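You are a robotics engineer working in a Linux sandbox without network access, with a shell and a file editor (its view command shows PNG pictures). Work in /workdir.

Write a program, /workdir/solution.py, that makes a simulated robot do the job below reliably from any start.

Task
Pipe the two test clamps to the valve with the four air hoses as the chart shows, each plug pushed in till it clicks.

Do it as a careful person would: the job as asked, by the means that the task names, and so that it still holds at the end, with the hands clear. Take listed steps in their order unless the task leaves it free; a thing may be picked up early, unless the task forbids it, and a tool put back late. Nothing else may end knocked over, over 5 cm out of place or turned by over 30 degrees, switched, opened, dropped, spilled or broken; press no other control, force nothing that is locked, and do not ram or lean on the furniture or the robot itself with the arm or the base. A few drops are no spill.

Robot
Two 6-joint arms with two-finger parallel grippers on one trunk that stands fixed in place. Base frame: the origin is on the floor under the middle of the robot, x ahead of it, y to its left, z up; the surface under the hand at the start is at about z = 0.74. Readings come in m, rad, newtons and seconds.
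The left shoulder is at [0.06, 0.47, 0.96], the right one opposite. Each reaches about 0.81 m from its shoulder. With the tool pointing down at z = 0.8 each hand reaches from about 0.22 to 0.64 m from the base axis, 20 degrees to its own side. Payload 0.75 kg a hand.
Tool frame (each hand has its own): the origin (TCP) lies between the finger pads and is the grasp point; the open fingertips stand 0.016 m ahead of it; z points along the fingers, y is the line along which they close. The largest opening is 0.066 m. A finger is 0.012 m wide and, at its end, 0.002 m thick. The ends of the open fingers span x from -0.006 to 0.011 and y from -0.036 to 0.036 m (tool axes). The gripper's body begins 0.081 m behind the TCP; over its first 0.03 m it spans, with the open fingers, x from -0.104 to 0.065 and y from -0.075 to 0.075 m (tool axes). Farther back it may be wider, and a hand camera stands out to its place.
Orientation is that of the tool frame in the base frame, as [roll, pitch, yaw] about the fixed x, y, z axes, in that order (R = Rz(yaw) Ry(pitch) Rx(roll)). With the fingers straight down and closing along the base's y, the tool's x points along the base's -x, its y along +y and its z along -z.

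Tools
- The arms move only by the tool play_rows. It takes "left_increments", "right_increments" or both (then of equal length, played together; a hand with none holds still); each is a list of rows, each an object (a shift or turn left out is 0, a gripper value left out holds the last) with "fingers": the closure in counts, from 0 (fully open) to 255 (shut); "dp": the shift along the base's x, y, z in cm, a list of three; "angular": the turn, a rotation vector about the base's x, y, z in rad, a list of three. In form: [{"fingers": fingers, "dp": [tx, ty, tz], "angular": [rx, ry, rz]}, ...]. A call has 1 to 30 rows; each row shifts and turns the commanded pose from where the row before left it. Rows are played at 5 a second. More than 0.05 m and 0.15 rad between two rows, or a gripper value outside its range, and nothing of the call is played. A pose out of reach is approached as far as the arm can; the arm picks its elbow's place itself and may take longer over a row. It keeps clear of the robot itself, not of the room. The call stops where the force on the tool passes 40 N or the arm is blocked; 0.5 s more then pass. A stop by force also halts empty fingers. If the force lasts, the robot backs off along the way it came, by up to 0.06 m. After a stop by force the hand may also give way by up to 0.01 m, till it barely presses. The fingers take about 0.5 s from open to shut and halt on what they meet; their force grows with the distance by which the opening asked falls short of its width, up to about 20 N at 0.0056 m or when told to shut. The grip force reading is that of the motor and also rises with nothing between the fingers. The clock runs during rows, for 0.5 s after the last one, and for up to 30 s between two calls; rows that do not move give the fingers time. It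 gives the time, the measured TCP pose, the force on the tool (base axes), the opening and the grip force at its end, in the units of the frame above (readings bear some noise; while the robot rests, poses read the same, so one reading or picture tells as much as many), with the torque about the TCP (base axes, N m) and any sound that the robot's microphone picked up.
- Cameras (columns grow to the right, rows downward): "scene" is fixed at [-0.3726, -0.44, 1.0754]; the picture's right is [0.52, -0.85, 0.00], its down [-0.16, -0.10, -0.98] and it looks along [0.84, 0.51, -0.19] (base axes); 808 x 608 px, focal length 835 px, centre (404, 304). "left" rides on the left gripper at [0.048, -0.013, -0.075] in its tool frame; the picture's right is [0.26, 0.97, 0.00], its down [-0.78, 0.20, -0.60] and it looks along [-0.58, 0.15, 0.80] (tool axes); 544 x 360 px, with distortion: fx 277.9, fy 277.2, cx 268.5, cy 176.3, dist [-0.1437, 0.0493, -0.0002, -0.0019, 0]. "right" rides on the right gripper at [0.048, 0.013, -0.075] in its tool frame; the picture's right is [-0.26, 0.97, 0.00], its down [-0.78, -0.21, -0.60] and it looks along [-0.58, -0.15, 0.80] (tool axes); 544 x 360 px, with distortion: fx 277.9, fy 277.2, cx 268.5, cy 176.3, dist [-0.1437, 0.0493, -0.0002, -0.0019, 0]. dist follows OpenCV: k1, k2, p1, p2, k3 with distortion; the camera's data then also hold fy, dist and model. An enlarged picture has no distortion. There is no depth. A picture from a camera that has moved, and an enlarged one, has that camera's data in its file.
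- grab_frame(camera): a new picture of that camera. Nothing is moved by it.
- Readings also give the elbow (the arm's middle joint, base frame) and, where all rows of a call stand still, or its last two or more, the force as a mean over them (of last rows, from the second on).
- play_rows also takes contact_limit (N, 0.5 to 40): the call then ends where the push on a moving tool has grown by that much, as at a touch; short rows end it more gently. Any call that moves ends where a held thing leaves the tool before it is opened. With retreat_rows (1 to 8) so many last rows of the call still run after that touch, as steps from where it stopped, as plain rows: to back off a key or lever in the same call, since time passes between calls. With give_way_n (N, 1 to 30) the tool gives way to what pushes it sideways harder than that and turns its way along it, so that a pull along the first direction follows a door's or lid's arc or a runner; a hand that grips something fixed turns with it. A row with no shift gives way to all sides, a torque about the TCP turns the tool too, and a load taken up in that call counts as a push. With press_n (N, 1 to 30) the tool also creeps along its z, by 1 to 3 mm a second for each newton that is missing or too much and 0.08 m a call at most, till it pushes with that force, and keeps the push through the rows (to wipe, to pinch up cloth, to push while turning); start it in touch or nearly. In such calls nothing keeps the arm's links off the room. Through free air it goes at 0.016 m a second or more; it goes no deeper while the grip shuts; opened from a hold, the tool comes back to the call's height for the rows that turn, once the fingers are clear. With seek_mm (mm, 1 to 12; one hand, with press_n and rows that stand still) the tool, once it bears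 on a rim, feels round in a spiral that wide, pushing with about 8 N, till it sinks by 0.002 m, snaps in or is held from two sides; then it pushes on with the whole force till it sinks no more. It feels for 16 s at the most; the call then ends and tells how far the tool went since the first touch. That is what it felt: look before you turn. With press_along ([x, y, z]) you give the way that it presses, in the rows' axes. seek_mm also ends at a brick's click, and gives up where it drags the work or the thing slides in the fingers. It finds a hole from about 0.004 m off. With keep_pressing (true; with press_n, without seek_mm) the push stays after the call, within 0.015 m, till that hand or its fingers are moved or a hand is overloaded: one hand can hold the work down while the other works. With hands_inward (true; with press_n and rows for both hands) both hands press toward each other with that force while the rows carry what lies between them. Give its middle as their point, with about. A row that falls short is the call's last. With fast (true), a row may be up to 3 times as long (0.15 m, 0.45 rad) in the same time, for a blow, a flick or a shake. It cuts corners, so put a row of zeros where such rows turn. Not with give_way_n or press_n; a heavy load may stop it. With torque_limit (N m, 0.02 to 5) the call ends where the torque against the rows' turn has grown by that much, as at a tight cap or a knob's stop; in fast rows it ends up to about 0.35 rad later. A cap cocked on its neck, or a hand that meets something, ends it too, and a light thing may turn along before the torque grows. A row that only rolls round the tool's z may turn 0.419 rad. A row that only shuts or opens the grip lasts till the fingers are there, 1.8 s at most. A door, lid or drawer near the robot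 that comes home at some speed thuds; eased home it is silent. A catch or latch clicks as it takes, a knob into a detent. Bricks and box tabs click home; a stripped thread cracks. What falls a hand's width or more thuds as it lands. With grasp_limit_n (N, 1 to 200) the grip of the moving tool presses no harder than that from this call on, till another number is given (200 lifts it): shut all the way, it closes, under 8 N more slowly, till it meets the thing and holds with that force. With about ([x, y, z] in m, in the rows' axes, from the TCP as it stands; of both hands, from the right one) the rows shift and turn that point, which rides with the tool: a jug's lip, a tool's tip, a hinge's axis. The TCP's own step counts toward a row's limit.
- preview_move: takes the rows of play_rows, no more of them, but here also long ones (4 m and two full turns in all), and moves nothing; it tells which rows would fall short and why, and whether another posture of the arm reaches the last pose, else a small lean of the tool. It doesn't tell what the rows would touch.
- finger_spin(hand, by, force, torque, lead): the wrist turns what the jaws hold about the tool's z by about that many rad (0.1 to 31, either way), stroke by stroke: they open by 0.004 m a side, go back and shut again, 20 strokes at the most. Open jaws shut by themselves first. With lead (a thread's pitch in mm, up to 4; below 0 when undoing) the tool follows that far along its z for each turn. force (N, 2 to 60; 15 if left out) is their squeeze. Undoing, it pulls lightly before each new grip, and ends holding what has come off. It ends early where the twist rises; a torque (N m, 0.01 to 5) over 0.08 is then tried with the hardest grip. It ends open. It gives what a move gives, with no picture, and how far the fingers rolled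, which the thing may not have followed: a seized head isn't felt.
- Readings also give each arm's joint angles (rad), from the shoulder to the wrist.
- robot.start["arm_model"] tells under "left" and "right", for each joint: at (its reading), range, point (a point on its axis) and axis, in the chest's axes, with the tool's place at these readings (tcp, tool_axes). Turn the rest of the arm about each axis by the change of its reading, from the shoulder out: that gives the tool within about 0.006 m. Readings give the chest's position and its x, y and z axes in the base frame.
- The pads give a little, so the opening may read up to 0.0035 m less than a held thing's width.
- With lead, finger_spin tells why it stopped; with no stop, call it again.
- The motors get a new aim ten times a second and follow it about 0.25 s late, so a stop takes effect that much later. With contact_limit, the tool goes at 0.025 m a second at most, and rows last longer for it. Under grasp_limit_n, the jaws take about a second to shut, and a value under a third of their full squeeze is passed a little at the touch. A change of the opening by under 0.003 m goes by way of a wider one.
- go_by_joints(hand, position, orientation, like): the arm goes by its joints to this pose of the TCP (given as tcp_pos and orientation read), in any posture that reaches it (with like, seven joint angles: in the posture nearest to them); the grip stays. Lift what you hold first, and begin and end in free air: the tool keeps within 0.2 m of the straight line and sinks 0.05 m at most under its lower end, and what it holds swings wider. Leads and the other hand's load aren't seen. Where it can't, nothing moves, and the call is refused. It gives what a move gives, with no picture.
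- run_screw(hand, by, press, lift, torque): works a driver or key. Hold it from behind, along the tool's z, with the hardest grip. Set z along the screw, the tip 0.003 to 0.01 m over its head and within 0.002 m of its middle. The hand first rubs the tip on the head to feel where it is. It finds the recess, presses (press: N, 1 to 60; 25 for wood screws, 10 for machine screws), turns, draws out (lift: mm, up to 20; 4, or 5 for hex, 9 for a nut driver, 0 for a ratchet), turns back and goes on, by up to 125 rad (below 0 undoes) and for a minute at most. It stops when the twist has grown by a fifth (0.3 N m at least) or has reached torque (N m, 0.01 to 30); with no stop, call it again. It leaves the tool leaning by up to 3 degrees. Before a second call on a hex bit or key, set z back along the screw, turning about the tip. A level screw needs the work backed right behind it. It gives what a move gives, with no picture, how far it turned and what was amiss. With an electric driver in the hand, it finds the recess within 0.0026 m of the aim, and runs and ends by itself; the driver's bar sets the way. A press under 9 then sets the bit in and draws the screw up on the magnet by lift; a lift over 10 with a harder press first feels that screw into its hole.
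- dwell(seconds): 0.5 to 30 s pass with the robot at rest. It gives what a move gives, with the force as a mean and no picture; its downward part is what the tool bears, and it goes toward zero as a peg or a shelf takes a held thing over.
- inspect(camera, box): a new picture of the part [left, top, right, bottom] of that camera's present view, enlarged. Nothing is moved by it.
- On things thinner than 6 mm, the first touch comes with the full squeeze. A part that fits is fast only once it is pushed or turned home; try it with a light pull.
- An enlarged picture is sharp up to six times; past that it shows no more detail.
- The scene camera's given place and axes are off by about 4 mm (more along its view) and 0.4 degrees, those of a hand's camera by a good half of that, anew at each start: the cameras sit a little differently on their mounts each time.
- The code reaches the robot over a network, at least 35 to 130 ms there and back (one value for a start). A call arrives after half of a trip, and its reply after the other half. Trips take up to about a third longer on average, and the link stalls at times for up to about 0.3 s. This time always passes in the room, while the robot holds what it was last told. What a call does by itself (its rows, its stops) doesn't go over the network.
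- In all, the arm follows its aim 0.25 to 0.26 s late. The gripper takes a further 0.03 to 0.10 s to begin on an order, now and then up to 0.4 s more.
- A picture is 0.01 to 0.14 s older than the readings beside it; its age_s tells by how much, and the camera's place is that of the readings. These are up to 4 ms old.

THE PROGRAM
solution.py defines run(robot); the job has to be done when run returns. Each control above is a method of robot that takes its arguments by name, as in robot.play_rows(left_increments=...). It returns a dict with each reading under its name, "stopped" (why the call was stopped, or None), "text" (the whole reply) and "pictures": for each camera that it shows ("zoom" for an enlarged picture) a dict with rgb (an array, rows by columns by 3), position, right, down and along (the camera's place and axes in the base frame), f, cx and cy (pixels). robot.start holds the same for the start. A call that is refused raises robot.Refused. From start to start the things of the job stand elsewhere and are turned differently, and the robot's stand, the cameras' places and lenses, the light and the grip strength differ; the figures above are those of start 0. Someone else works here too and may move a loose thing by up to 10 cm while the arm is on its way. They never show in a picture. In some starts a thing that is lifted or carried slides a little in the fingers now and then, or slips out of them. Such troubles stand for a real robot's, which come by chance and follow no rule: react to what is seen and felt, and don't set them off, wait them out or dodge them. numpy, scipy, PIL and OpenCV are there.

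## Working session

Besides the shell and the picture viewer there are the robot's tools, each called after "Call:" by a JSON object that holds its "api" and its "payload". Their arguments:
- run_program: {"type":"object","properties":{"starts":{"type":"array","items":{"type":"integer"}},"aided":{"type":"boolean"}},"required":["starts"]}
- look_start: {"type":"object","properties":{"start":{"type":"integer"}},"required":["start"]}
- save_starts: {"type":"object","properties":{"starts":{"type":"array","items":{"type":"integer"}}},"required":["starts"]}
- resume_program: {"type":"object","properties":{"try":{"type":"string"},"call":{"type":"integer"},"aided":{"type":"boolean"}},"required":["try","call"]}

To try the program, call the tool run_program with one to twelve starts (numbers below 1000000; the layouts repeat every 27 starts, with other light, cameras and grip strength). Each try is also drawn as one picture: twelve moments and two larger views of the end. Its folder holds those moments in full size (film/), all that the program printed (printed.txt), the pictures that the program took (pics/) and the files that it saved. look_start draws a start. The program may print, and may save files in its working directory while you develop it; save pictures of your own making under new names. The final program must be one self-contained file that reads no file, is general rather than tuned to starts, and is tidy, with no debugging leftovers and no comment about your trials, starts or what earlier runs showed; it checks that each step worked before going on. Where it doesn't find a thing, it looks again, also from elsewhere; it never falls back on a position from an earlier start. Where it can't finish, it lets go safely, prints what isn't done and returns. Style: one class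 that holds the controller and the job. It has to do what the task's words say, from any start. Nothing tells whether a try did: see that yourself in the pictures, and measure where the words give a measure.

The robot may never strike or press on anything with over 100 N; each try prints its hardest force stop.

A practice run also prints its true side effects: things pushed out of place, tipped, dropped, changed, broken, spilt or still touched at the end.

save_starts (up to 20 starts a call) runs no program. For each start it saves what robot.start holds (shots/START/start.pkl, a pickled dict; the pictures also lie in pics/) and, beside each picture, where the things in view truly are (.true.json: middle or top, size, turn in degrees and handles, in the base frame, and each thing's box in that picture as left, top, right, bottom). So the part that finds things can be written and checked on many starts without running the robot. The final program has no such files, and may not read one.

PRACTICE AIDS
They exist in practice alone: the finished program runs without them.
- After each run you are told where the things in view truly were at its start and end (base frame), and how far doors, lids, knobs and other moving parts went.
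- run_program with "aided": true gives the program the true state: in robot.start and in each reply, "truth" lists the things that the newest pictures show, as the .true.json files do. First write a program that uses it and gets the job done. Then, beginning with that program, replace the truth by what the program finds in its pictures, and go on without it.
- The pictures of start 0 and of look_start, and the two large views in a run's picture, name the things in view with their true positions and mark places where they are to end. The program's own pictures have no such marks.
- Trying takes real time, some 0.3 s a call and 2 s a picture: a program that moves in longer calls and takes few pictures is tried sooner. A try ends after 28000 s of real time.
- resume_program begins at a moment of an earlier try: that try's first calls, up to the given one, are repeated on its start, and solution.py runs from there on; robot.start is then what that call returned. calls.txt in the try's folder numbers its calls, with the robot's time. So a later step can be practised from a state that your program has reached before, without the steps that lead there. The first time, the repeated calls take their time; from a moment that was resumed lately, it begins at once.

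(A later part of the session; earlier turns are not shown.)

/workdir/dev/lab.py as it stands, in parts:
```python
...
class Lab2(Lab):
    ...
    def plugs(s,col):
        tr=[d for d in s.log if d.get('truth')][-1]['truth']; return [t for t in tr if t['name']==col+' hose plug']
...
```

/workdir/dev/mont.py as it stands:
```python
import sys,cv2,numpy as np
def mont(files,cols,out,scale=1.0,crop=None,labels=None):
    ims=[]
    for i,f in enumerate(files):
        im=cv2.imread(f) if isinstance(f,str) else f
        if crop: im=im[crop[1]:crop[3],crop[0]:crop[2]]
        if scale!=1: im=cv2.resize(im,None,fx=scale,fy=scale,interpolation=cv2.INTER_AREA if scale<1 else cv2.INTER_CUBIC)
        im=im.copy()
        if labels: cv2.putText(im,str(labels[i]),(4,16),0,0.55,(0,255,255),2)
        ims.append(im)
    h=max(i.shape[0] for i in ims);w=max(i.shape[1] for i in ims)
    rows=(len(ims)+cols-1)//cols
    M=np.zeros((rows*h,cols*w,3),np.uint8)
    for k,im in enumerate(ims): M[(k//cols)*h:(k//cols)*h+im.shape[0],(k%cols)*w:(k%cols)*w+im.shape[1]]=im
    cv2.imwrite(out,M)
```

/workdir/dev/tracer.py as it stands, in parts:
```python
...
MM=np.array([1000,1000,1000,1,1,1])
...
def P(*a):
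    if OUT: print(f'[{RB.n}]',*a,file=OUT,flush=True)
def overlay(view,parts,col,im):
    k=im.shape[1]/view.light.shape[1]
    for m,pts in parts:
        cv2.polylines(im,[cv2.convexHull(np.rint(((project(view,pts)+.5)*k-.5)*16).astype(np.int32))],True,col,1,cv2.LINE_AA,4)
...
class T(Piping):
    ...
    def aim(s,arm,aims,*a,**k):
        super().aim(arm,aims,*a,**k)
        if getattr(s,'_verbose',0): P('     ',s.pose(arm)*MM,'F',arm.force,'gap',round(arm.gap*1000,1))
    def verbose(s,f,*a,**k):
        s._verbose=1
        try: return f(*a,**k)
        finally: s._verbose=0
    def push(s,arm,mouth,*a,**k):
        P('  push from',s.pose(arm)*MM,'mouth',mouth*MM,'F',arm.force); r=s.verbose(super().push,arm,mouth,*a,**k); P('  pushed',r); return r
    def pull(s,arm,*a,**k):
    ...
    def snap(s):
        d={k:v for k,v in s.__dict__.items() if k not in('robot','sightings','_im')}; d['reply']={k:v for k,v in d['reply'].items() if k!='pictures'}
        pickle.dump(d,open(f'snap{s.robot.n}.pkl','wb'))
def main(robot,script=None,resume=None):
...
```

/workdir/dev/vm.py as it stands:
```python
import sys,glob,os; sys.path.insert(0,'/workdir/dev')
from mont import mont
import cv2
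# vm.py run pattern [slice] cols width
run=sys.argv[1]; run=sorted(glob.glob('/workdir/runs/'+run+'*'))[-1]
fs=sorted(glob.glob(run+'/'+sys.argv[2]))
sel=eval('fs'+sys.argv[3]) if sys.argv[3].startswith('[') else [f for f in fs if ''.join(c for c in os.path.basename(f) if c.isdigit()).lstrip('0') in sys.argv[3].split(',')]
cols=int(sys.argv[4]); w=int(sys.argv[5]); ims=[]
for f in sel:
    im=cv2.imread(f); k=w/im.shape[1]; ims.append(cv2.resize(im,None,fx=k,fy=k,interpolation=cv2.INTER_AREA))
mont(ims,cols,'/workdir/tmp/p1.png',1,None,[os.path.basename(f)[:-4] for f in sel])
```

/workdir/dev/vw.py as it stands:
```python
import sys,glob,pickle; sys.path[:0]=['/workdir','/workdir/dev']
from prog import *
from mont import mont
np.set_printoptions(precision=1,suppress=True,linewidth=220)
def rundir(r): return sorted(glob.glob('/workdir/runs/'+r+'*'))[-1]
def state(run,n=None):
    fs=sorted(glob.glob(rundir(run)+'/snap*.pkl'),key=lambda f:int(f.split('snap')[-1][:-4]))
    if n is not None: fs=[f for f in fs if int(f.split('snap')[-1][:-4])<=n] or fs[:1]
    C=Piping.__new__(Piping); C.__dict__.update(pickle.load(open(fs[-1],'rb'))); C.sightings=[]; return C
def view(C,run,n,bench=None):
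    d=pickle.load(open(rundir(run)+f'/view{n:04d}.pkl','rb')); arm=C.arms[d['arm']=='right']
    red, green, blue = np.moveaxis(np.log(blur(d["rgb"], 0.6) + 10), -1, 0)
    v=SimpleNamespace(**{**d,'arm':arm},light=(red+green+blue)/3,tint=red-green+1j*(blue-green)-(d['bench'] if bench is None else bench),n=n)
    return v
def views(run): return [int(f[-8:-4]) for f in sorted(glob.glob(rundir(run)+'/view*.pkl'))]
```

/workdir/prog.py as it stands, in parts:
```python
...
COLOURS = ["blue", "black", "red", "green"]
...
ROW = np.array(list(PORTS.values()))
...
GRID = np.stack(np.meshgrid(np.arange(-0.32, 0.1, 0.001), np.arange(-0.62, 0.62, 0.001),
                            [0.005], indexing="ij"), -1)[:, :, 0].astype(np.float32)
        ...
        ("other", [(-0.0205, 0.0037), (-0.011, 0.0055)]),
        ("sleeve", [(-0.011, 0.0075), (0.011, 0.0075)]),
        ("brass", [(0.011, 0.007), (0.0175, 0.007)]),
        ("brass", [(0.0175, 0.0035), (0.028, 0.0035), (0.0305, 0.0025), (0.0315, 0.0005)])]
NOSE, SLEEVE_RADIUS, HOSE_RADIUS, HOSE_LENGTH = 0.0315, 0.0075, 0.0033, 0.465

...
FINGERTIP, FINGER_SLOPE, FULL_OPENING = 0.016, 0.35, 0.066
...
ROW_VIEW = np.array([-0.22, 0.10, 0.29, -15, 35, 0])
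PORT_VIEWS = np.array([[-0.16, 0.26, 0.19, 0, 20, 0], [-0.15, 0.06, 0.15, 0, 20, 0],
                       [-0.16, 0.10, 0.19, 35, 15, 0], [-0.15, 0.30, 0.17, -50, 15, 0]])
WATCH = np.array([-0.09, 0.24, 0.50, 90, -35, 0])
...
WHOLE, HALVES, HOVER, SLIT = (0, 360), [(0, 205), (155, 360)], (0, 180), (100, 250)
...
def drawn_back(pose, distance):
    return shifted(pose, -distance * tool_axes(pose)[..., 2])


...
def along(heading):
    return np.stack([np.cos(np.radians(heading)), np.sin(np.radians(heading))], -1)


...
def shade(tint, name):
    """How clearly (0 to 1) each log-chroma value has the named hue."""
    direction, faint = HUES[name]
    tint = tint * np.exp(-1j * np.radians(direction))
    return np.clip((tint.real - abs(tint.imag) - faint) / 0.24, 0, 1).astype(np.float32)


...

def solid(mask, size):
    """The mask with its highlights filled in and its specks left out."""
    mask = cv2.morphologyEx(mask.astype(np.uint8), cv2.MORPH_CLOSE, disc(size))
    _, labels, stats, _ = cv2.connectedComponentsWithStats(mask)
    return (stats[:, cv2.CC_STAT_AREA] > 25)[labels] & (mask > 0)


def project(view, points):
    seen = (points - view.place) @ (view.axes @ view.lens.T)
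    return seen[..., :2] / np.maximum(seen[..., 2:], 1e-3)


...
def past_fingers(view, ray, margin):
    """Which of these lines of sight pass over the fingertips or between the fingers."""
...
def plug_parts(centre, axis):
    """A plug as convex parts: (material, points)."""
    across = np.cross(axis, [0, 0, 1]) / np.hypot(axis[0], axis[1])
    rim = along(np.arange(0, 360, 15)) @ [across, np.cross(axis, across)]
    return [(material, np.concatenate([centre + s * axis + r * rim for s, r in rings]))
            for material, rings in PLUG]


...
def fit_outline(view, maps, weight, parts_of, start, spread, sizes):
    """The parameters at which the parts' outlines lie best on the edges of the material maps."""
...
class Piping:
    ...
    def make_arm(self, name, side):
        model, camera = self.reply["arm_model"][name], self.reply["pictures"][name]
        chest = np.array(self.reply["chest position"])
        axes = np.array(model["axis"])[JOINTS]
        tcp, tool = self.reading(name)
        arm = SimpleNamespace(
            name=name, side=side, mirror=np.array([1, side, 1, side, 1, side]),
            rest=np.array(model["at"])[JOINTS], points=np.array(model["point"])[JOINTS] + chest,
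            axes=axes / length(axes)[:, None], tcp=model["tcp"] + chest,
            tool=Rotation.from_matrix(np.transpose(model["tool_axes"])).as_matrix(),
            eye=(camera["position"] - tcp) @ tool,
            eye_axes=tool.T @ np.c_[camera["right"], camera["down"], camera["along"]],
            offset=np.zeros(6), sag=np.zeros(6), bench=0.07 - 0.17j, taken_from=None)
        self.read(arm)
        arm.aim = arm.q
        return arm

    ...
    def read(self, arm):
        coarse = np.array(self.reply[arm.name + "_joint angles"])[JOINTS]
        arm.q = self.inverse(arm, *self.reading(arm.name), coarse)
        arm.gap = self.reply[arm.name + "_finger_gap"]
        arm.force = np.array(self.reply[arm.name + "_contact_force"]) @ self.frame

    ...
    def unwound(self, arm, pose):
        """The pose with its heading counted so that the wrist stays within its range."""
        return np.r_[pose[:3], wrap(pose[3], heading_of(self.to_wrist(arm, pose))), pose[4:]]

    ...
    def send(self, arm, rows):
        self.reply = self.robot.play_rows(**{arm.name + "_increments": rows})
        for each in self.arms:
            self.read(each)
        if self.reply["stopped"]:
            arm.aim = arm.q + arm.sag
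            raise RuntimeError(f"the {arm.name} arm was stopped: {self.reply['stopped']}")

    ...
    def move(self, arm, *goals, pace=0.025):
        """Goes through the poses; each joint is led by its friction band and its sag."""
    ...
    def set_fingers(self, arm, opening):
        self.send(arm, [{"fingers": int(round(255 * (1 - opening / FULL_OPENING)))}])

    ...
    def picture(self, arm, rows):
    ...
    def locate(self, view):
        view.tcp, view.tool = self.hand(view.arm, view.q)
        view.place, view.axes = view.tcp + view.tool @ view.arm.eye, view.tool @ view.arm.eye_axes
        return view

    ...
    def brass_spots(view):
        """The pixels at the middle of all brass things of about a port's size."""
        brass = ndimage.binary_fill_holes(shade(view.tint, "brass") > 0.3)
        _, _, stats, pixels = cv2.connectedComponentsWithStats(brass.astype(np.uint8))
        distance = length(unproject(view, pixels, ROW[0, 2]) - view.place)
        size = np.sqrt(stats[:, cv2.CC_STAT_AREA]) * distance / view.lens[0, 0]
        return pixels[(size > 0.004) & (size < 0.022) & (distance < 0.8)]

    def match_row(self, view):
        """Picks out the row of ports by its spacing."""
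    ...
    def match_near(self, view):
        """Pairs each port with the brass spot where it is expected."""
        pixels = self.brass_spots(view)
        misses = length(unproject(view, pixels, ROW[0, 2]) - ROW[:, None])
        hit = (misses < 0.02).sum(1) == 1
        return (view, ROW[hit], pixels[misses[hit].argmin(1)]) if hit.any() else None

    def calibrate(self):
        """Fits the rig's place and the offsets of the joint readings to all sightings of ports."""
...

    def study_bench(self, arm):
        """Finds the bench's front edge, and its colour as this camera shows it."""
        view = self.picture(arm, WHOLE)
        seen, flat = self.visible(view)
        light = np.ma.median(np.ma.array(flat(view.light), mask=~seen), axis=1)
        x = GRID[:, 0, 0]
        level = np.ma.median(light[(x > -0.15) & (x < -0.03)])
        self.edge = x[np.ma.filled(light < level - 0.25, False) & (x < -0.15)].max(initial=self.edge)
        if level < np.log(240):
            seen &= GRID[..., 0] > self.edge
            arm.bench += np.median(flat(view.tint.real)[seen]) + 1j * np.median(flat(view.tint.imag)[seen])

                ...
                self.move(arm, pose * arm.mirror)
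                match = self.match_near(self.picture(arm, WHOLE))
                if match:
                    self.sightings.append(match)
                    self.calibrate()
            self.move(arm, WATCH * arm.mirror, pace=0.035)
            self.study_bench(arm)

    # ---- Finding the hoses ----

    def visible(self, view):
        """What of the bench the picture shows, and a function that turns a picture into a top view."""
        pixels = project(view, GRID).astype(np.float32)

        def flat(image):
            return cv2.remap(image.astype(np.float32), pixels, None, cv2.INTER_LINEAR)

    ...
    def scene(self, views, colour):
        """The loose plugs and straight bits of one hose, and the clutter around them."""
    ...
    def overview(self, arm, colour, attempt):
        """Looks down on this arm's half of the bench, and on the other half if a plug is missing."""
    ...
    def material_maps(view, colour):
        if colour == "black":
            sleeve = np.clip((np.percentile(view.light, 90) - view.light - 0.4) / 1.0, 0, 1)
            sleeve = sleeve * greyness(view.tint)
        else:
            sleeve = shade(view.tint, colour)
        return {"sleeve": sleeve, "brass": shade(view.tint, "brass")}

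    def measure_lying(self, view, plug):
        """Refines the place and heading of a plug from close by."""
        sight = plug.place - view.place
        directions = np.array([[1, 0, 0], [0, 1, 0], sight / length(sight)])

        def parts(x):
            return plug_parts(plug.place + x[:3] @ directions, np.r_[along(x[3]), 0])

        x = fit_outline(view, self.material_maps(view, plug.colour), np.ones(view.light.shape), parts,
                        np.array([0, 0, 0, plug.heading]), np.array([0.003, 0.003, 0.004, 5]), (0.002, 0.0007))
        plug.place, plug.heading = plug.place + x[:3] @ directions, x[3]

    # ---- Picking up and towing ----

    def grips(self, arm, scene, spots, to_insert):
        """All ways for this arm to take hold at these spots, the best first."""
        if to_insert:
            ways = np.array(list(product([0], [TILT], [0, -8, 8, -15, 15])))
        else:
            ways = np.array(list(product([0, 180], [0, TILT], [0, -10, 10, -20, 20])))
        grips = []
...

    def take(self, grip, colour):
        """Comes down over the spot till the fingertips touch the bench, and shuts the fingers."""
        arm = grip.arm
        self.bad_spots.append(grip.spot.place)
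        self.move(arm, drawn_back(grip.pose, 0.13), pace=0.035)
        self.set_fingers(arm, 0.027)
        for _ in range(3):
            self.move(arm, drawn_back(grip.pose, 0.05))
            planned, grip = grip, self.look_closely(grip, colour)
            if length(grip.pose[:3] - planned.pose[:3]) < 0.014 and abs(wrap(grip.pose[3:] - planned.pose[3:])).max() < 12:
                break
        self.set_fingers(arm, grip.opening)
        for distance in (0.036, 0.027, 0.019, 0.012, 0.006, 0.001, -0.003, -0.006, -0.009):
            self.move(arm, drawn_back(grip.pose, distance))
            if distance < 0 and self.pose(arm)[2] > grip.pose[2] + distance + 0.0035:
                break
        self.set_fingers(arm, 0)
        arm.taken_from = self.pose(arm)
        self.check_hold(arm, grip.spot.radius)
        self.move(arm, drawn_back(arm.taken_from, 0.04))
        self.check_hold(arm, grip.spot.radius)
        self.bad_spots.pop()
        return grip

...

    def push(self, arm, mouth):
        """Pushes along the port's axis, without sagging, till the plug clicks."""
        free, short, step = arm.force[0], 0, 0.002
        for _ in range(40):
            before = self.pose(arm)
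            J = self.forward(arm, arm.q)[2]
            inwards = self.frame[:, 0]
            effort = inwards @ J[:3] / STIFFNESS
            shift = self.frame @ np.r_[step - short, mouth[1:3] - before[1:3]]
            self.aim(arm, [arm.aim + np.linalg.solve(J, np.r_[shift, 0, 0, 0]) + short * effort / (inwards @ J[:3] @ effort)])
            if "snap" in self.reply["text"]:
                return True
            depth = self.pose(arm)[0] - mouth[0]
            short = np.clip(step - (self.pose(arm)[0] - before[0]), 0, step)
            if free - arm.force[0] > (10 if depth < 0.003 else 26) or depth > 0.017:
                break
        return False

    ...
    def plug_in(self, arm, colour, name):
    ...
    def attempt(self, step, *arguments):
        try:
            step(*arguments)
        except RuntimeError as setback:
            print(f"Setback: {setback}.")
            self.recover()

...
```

View /workdir/tmp/p1.png

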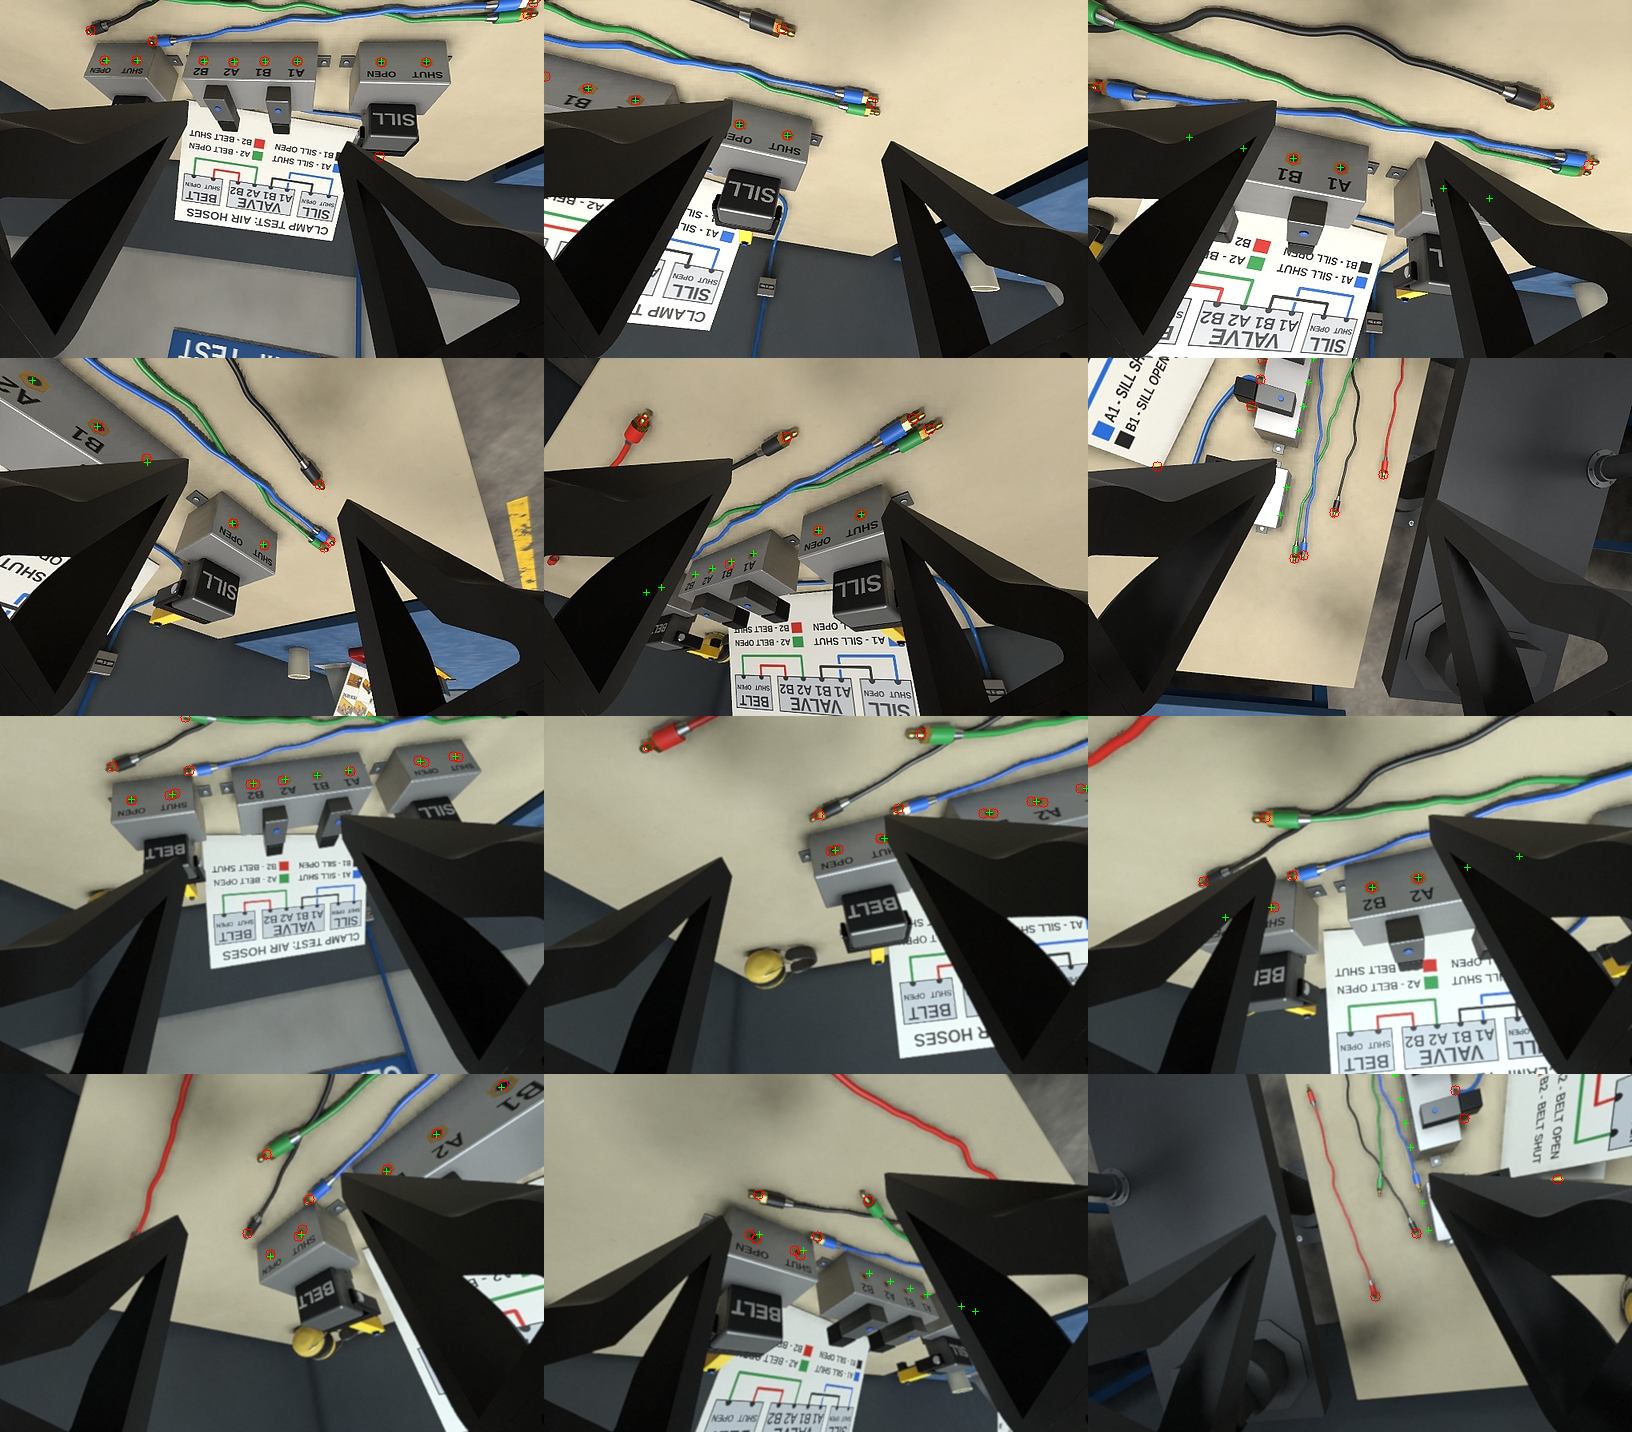

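```bash
cd /workdir && python3 - <<'E'
s=open('prog.py').read()
s=s.replace('''        brass = ndimage.binary_fill_holes(shade(view.tint, "brass") > 0.3)
''','''        brass = ndimage.binary_fill_holes(solid(shade(view.tint, "brass") > 0, 5, 6))
''')
s=s.replace('''def solid(mask, size):''','''def solid(mask, size, speck=25):''').replace("CC_STAT_AREA] > 25)","CC_STAT_AREA] > speck)")
a=s.index("    def study_bench"); b=s.index("    # ---- Finding the hoses")
s=s[:a]+'''    def balance_white(self, view):
        """Notes the bench's colour as this camera shows it, unless the bench is overexposed."""
        seen, flat = self.visible(view)
        seen &= GRID[..., 0] > -0.2
        if np.median(flat(view.light)[seen]) < np.log(240):
            view.arm.bench += np.median(flat(view.tint.real)[seen]) + 1j * np.median(flat(view.tint.imag)[seen])

    def find_edge(self, view):
        seen, flat = self.visible(self.locate(view))
        light = np.ma.median(np.ma.array(flat(view.light), mask=~seen), axis=1)
        x = GRID[:, 0, 0]
        level = np.ma.median(light[(x > -0.15) & (x < -0.03)])
        self.edge = x[np.ma.filled(light < level - 0.25, False) & (x < -0.15)].max(initial=self.edge)

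    def find_rig(self):
        for arm in self.arms:
            self.set_fingers(arm, FULL_OPENING)
            self.move(arm, WATCH * arm.mirror, pace=0.035)
            from_above = self.picture(arm, WHOLE)
            self.balance_white(from_above)
            for tilt in (0, -8, 8, -16, 16):
                self.move(arm, (ROW_VIEW + [0, 0, 0, 0, tilt, 0]) * arm.mirror)
                match = self.match_row(self.picture(arm, WHOLE))
                if match:
                    break
            else:
                raise RuntimeError(f"the {arm.name} camera does not find the ports")
            self.sightings.append(match)
            self.calibrate()
            for pose in PORT_VIEWS:
                self.move(arm, pose * arm.mirror)
                match = self.match_near(self.picture(arm, WHOLE))
                if match:
                    self.sightings.append(match)
                    self.calibrate()
            self.find_edge(from_above)
            self.move(arm, WATCH * arm.mirror, pace=0.035)

'''+s[b:]
s=s.replace('''        hit = (misses < 0.02).sum(1) == 1
''','''        clear = past_fingers(view, ROW - view.place, 0.006)
        inside = (abs(project(view, ROW) / view.light.shape[::-1] - 0.5) < 0.475).all(1)
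        hit = ((misses < 0.02).sum(1) == 1) & clear & inside
''')
open('prog.py','w').write(s)
E
cat > dev/t5.py <<'E'
from vw import *
run=sys.argv[1]; C=state(run,26); ims=[]; N=views(run)[:12]
for n in N[:5]+N[6:11]:
    v=C.locate(view(C,run,n,C.arms[n>14].bench))
    m=C.match_near(v) if n not in(3,16) else C.match_row(v)
    if m: C.sightings.append(m); C.calibrate()
for m in C.sightings: print(m[0].n,(project(C.locate(m[0]),m[1])-m[2]).round(1).tolist())
print(C.origin*1000,[np.degrees(a.offset) for a in C.arms])
for n in (27,28,29,30):
    v=C.locate(view(C,run,n))
    for c in COLOURS:
        for p in C.scene([v],c).plugs:
            T=[(np.array(t['centre'])-C.origin)@C.frame-np.r_[.0055*along(t['yaw']+90),0] for t in v.truth if t['name']==c+' hose plug']
            if T: print(n,c,min([(p.place-t)*1000 for t in T],key=length))
E
cd dev && python3 t5.py 012
```

```text
3 [[0.7, 0.1], [0.2, 0.1], [-0.1, 0.0], [0.0, -0.1], [0.2, -0.1], [-0.0, 0.1], [-0.2, -0.0], [-0.0, -0.2]]
5 [[-0.2, -0.5]]
7 [[-0.4, 0.1], [-0.6, -0.1]]
9 [[-0.2, -0.0], [-0.5, -0.0]]
11 [[1.1, -0.6], [0.9, -0.6], [-1.8, 2.3], [0.4, -1.2]]
16 [[0.0, 0.3], [-0.1, 0.1], [0.1, -0.0], [0.2, -0.5], [0.5, -0.5], [0.4, -0.7], [0.5, -1.0]]
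18 [[0.4, 1.3]]
20 [[-1.5, 0.2], [-1.0, 0.0]]
22 [[0.8, 1.2], [0.9, 0.5]]
24 [[0.5, 0.1], [0.3, -0.4], [0.5, -0.5]]
[482.1   7.2 740. ] [array([ 1.3, -0.3,  0.2, -1.4, -1.1, -1.9]), array([-0.1, -0.6,  0.5,  0.7, -0.2,  3.2])]
27 blue [-4.8 -3.4  0.5]
27 black [-5.8 -6.4  0.5]
27 green [-4.6 -4.4  0.5]
28 blue [-4.8 -1.4  0.5]
28 green [-4.6 -3.4  0.5]
29 blue [-6.5  2.7  0.5]
29 black [-4.5  1.8  0.5]
29 red [-7.6  6.6  0.5]
29 green [-5.2  1.8 -0.5]
30 red [-6.2 -0.4  0.5]
```

```bash
cd /workdir && sed -i 's/ROW - view.place, 0.006)/ROW - view.place, 0.002)/' prog.py && cat > solution.py <<'E'
import sys; sys.path[:0]=['/workdir/dev']
import tracer
def script(C):
    C.find_rig()
    def direct(arm,colour,port):
        scene=C.overview(arm,colour,0)
        end=max(scene.plugs,key=lambda p:p.place[1]*arm.side)
        C.take(C.grips(arm,scene,[end],True)[0],colour)
        C.snap()
        C.plug_in(arm,colour,port)
    C.attempt(direct,C.arms[0],'black','SILL OPEN')
    C.attempt(direct,C.arms[1],'red','BELT SHUT')
    C.snap()
def run(robot): tracer.main(robot,script)
E
```

```text
(no output)
```

Call:
{"api": "run_program", "payload": {"starts": [0], "aided": true}}

```text
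start 0: the program ran to its end; ended at 95 s after 71 calls; force stops 2, the hardest at 45 N; side effects: none; picture: runs/013_start0/film.png
truly, at the start (base frame, m): blue air hose middle [0.446, 0.097, 0.746]; blue hose plug middle [0.424, 0.334, 0.747], turned 7.0 degrees; blue hose plug middle [0.475, -0.14, 0.747], turned -176.0 degrees; black air hose middle [0.389, -0.012, 0.743]; black hose plug middle [0.372, 0.224, 0.747], turned -2.0 degrees; black hose plug middle [0.449, -0.241, 0.747], turned -166.0 degrees; green air hose middle [0.428, 0.107, 0.745]; green hose plug middle [0.441, 0.345, 0.747], turned 5.0 degrees; green hose plug middle [0.393, -0.129, 0.748], turned 166.0 degrees; red air hose middle [0.3, -0.13, 0.743]; red hose plug middle [0.329, -0.366, 0.747], turned -174.0 degrees
truly, at the end (base frame, m): blue air hose middle [0.446, 0.097, 0.746]; blue hose plug middle [0.424, 0.334, 0.747], turned 7.0 degrees; blue hose plug middle [0.475, -0.14, 0.747], turned -176.0 degrees; black air hose middle [0.389, -0.012, 0.743]; black hose plug middle [0.371, 0.224, 0.747], turned -1.0 degrees; black hose plug middle [0.449, -0.241, 0.748], turned -166.0 degrees; green air hose middle [0.428, 0.107, 0.745]; green hose plug middle [0.441, 0.345, 0.748], turned 5.0 degrees; green hose plug middle [0.393, -0.129, 0.748], turned 165.0 degrees; red air hose middle [0.3, -0.13, 0.743]; red hose plug middle [0.329, -0.366, 0.747], turned -174.0 degrees; hose chart middle [0.785, 0.005, 0.873], turned -104.0 degrees
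Setback: the left arm was stopped: stopped in row 1 (left hand): the force on the tool passed its limit at 44 N (the readings are from after the stop); the commanded pose is now the measured one.
Setback: the right arm was stopped: stopped in row 1 (right hand): the force on the tool passed its limit at 45 N (the readings are from after the stop); the commanded pose is now the measured one.
fitted 0
```

```bash
cd /workdir && cut -c1-190 runs/013_start0/out.txt | head -120; python3 dev/vm.py 013 'v*fit.jpg' '[:12]' 3 544
```

```text
[28] rig [482.4   6.8 740.2] -0.1 edge -0.256 [array([ 1.2, -0. ,  0. , -1.6, -1.1, -2. ]), array([-0.1, -0.5,  0.3,  0.6,  0.1,  3.4])] [np.complex64(0.06-0.16j), np.complex64(0.01-0.14j)]
[28] ATTEMPT direct ['left', 'black', 'SILL OPEN'] t 51
[30]   scene black 2 [(array([-115.,  208.]), 88, 1.95)] 40 | true [(array([-111.,  217.,    7.]), 88), (array([ -33., -248.,    7.]), -76)]
[32]   scene black 4 [(array([-115.,  208.]), 88, 1.95), (array([ -41., -242.]), -76, 1.94)] 47 | true [(array([-111.,  217.,    7.]), 88), (array([ -33., -248.,    7.]), -76)]
[32]  take left 0.0075 [-115.   206.6   17.1   88.    20.     0. ] cost 0.0
[36]   scene black 1 [(array([-110.,  215.]), 88, 1.57)] 2 | true [(array([-111.,  217.,    7.]), 88), (array([ -33., -248.,    7.]), -76)]
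[36]   close [-109.8  212.7   12.1   87.9   20.     0. ] open 25 cost 2.0
[45]    STOPPED stopped in row 1 (left hand): the force on the tool passed its limit at 44 N (the readings are from after the stop); the commanded pose is now the measured one
[45]   RECOVER RuntimeError('the left arm was stopped: stopped in row 1 (left hand): the force on the tool passed its limit at 44 N (the readings are from after the stop); the commanded pose
[45]   let go left [-111.7  209.9   18.2   86.7   20.1    0.1] gap 16.6
[51] ATTEMPT direct ['right', 'red', 'BELT SHUT'] t 74
[53]   scene red 2 [(array([-208.,   99.]), 96, 1.61), (array([-161., -370.]), -84, 2.0)] 54 | true [(array([-153., -373.,    7.]), -84)]
[53]  take right 0.0075 [-161.1 -368.6   17.1  -84.    20.     0. ] cost 0.0
[57]   scene red 1 [(array([-157., -375.]), -84, 1.3)] 5 | true [(array([-153., -373.,    7.]), -84)]
[57]   close [-156.8 -367.2   14.9  -84.    20.     0. ] open 25 cost 2.0
[65]    STOPPED stopped in row 1 (right hand): the force on the tool passed its limit at 45 N (the readings are from after the stop); the commanded pose is now the measured one
[65]   RECOVER RuntimeError('the right arm was stopped: stopped in row 1 (right hand): the force on the tool passed its limit at 45 N (the readings are from after the stop); the commanded po
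[66]   let go right [-153.9 -364.3   19.9  -83.4   19.8    0.9] gap 26.7
[71] END fitted [] t 94.8 real 95
```

View /workdir/tmp/p1.png

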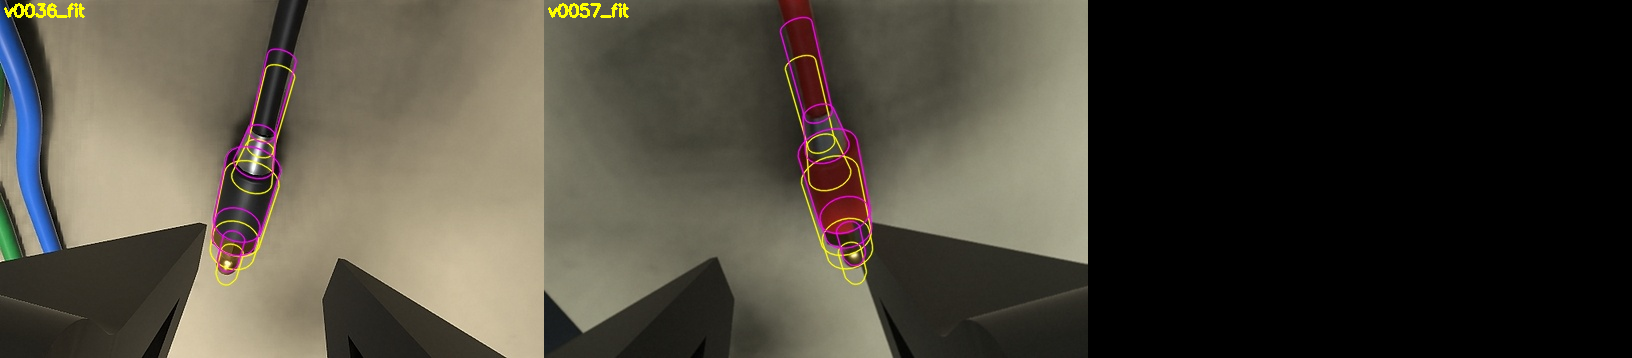

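```bash
cd /workdir/dev && cat > t6.py <<'E'
from vw import *
import tracer
ims=[]
for n,col in ((36,'black'),(57,'red')):
    C=state('013',n); v=view(C,'013',n); p=C.scene([v],col).plugs[0]
    maps=C.material_maps(v,col)
    parts=lambda x: plug_parts(p.place+np.r_[x[:2],0],np.r_[along(x[2]),0])
    x=fit_outline(v,maps,np.ones(v.light.shape),parts,np.array([0,0,p.heading]),np.array([.004,.004,5]),(0.002,0.0007))
    print(p.place*1000,x*[1000,1000,1])
    u=project(v,p.place).astype(int); sl=np.s_[max(u[1]-110,0)*4:(u[1]+90)*4,(u[0]-50)*4:(u[0]+50)*4]
    im=cv2.resize(np.ascontiguousarray(v.rgb[...,::-1]),None,fx=4,fy=4,interpolation=cv2.INTER_CUBIC); im=(255*(im/255)**.7).astype(np.uint8); ims.append(im[sl].copy())
    tracer.overlay(v,parts(x),(255,0,255),im); ims.append(im[sl])
    m=np.dstack([maps['sleeve']*0,maps['brass'],maps['sleeve']]); ims.append(cv2.resize((m*255).astype(np.uint8),None,fx=4,fy=4)[sl])
mont(ims,6,'../tmp/p1.png',0.7)
E
python3 t6.py
```

```text
[-110.   215.     7.5] [ 0.3 -6.1 87.5]
[-157.  -375.     7.5] [  0.3   8.3 -84.1]
```

View /workdir/tmp/p1.png

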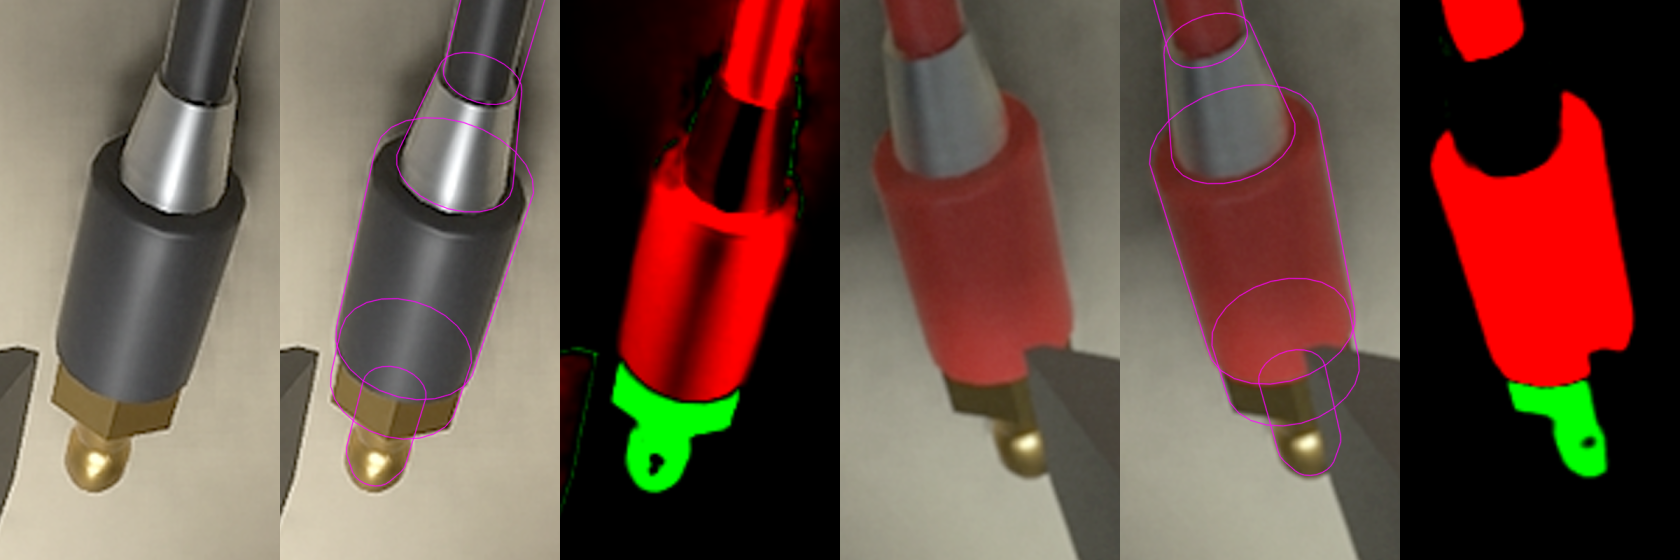

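```bash
cd /workdir && python3 - <<'E'
s=open('prog.py').read()
s=s.replace('''        ("sleeve", [(-0.011, 0.0075), (0.011, 0.0075)]),''','''        ("sleeve", [(-0.011, 0.0066), (-0.0102, 0.0074), (0.0102, 0.0074), (0.011, 0.0068)]),''')
s=s.replace("(0.028, 0.0035), (0.0305, 0.0025), (0.0315, 0.0005)","(0.0285, 0.0035), (0.031, 0.0025), (0.032, 0.0005)").replace("= 0.0315, 0.0075","= 0.032, 0.0075")
a=s.index("        sight = plug.place - view.place"); b=s.index("    # ---- Picking up")
s=s[:a]+'''        def parts(x):
            return plug_parts(np.r_[x[:2], SLEEVE_RADIUS], np.r_[along(x[2]), 0])

        start = np.r_[plug.place[:2] - 0.006 * along(plug.heading), plug.heading]
        x = fit_outline(view, self.material_maps(view, plug.colour), np.ones(view.light.shape), parts,
                        start, np.array([0.003, 0.003, 5]), (0.002, 0.0007))
        plug.place[:2], plug.heading = x[:2], x[2]

'''+s[b:]
s=s.replace("            arm.aim = arm.q + arm.sag\n","            arm.aim = arm.q\n")
a=s.index("        for distance in (0.036, 0.027"); b=s.index("        self.set_fingers(arm, 0)\n")
s=s[:a]+"        self.touch_down(arm, grip.pose)\n"+s[b:]
s=s.replace('''    def take(self, grip, colour):''','''    def touch_down(self, arm, pose):
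        """Comes down along the fingers in short steps till their tips touch the bench."""
        for distance in (0.036, 0.026, 0.018, 0.012, 0.008, 0.005, 0.002, -0.001, -0.004, -0.007):
            sag, force = arm.sag, arm.force[2]
            self.move(arm, drawn_back(pose, distance))
            if distance < 0.015 and arm.force[2] > force + 6:
                arm.sag = sag
                self.move(arm, drawn_back(self.pose(arm), 0.001))
                return

    def take(self, grip, colour):''')
open('prog.py','w').write(s)
s=open('dev/tracer.py').read()
s=s.replace("    def push(","    def touch_down(s,arm,pose,*a,**k):\n        s._ref=pose; r=s.verbose(super().touch_down,arm,pose,*a,**k); return r\n    def push(")
s=s.replace("P('     ',s.pose(arm)*MM,'F'","P('     ',(s.pose(arm)-s.unwound(arm,s._ref))*MM,'F'").replace("P('  push from',s.pose(arm)*MM,","s._ref=mouth; P('  push from',(s.pose(arm)-mouth)*MM,")
open('dev/tracer.py','w').write(s)
E
sed -i 's/tracer.main(robot,script)/tracer.main(robot,script,("013_start0",28))/; s/^    C.find_rig()$//' solution.py
```

```text
(no output)
```

Call:
{"api": "resume_program", "payload": {"try": "013_start0", "call": 28, "aided": true}}

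```text
start 0: the program ran to its end; ended at 245 s after 204 calls; force stops 0; side effects: none; picture: runs/014_start0/film.png
truly, at the start (base frame, m): blue air hose middle [0.446, 0.097, 0.746]; blue hose plug middle [0.424, 0.334, 0.747], turned 7.0 degrees; blue hose plug middle [0.475, -0.14, 0.747], turned -176.0 degrees; black air hose middle [0.389, -0.012, 0.743]; black hose plug middle [0.372, 0.224, 0.747], turned -2.0 degrees; black hose plug middle [0.449, -0.241, 0.747], turned -166.0 degrees; green air hose middle [0.428, 0.107, 0.745]; green hose plug middle [0.441, 0.345, 0.747], turned 5.0 degrees; green hose plug middle [0.393, -0.129, 0.748], turned 166.0 degrees; red air hose middle [0.3, -0.13, 0.743]; red hose plug middle [0.329, -0.366, 0.747], turned -174.0 degrees
truly, at the end (base frame, m): blue air hose middle [0.443, 0.096, 0.746]; blue hose plug middle [0.424, 0.333, 0.748], turned 5.0 degrees; blue hose plug middle [0.476, -0.14, 0.748], turned -176.0 degrees; black air hose middle [0.334, 0.025, 0.743]; black hose plug middle [0.368, 0.24, 0.748], turned -30.0 degrees; black hose plug middle [0.435, -0.173, 0.748], turned -139.0 degrees; green air hose middle [0.417, 0.109, 0.744]; green hose plug middle [0.446, 0.345, 0.748], turned 2.0 degrees; green hose plug middle [0.36, -0.122, 0.748], turned 160.0 degrees; red air hose middle [0.292, -0.129, 0.743]; red hose plug middle [0.33, -0.364, 0.748], turned -174.0 degrees; hose chart middle [0.785, 0.005, 0.873], turned -104.0 degrees
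Setback: the black plug does not click into SILL OPEN.
Setback: the red plug does not click into BELT SHUT.
fitted 0
```

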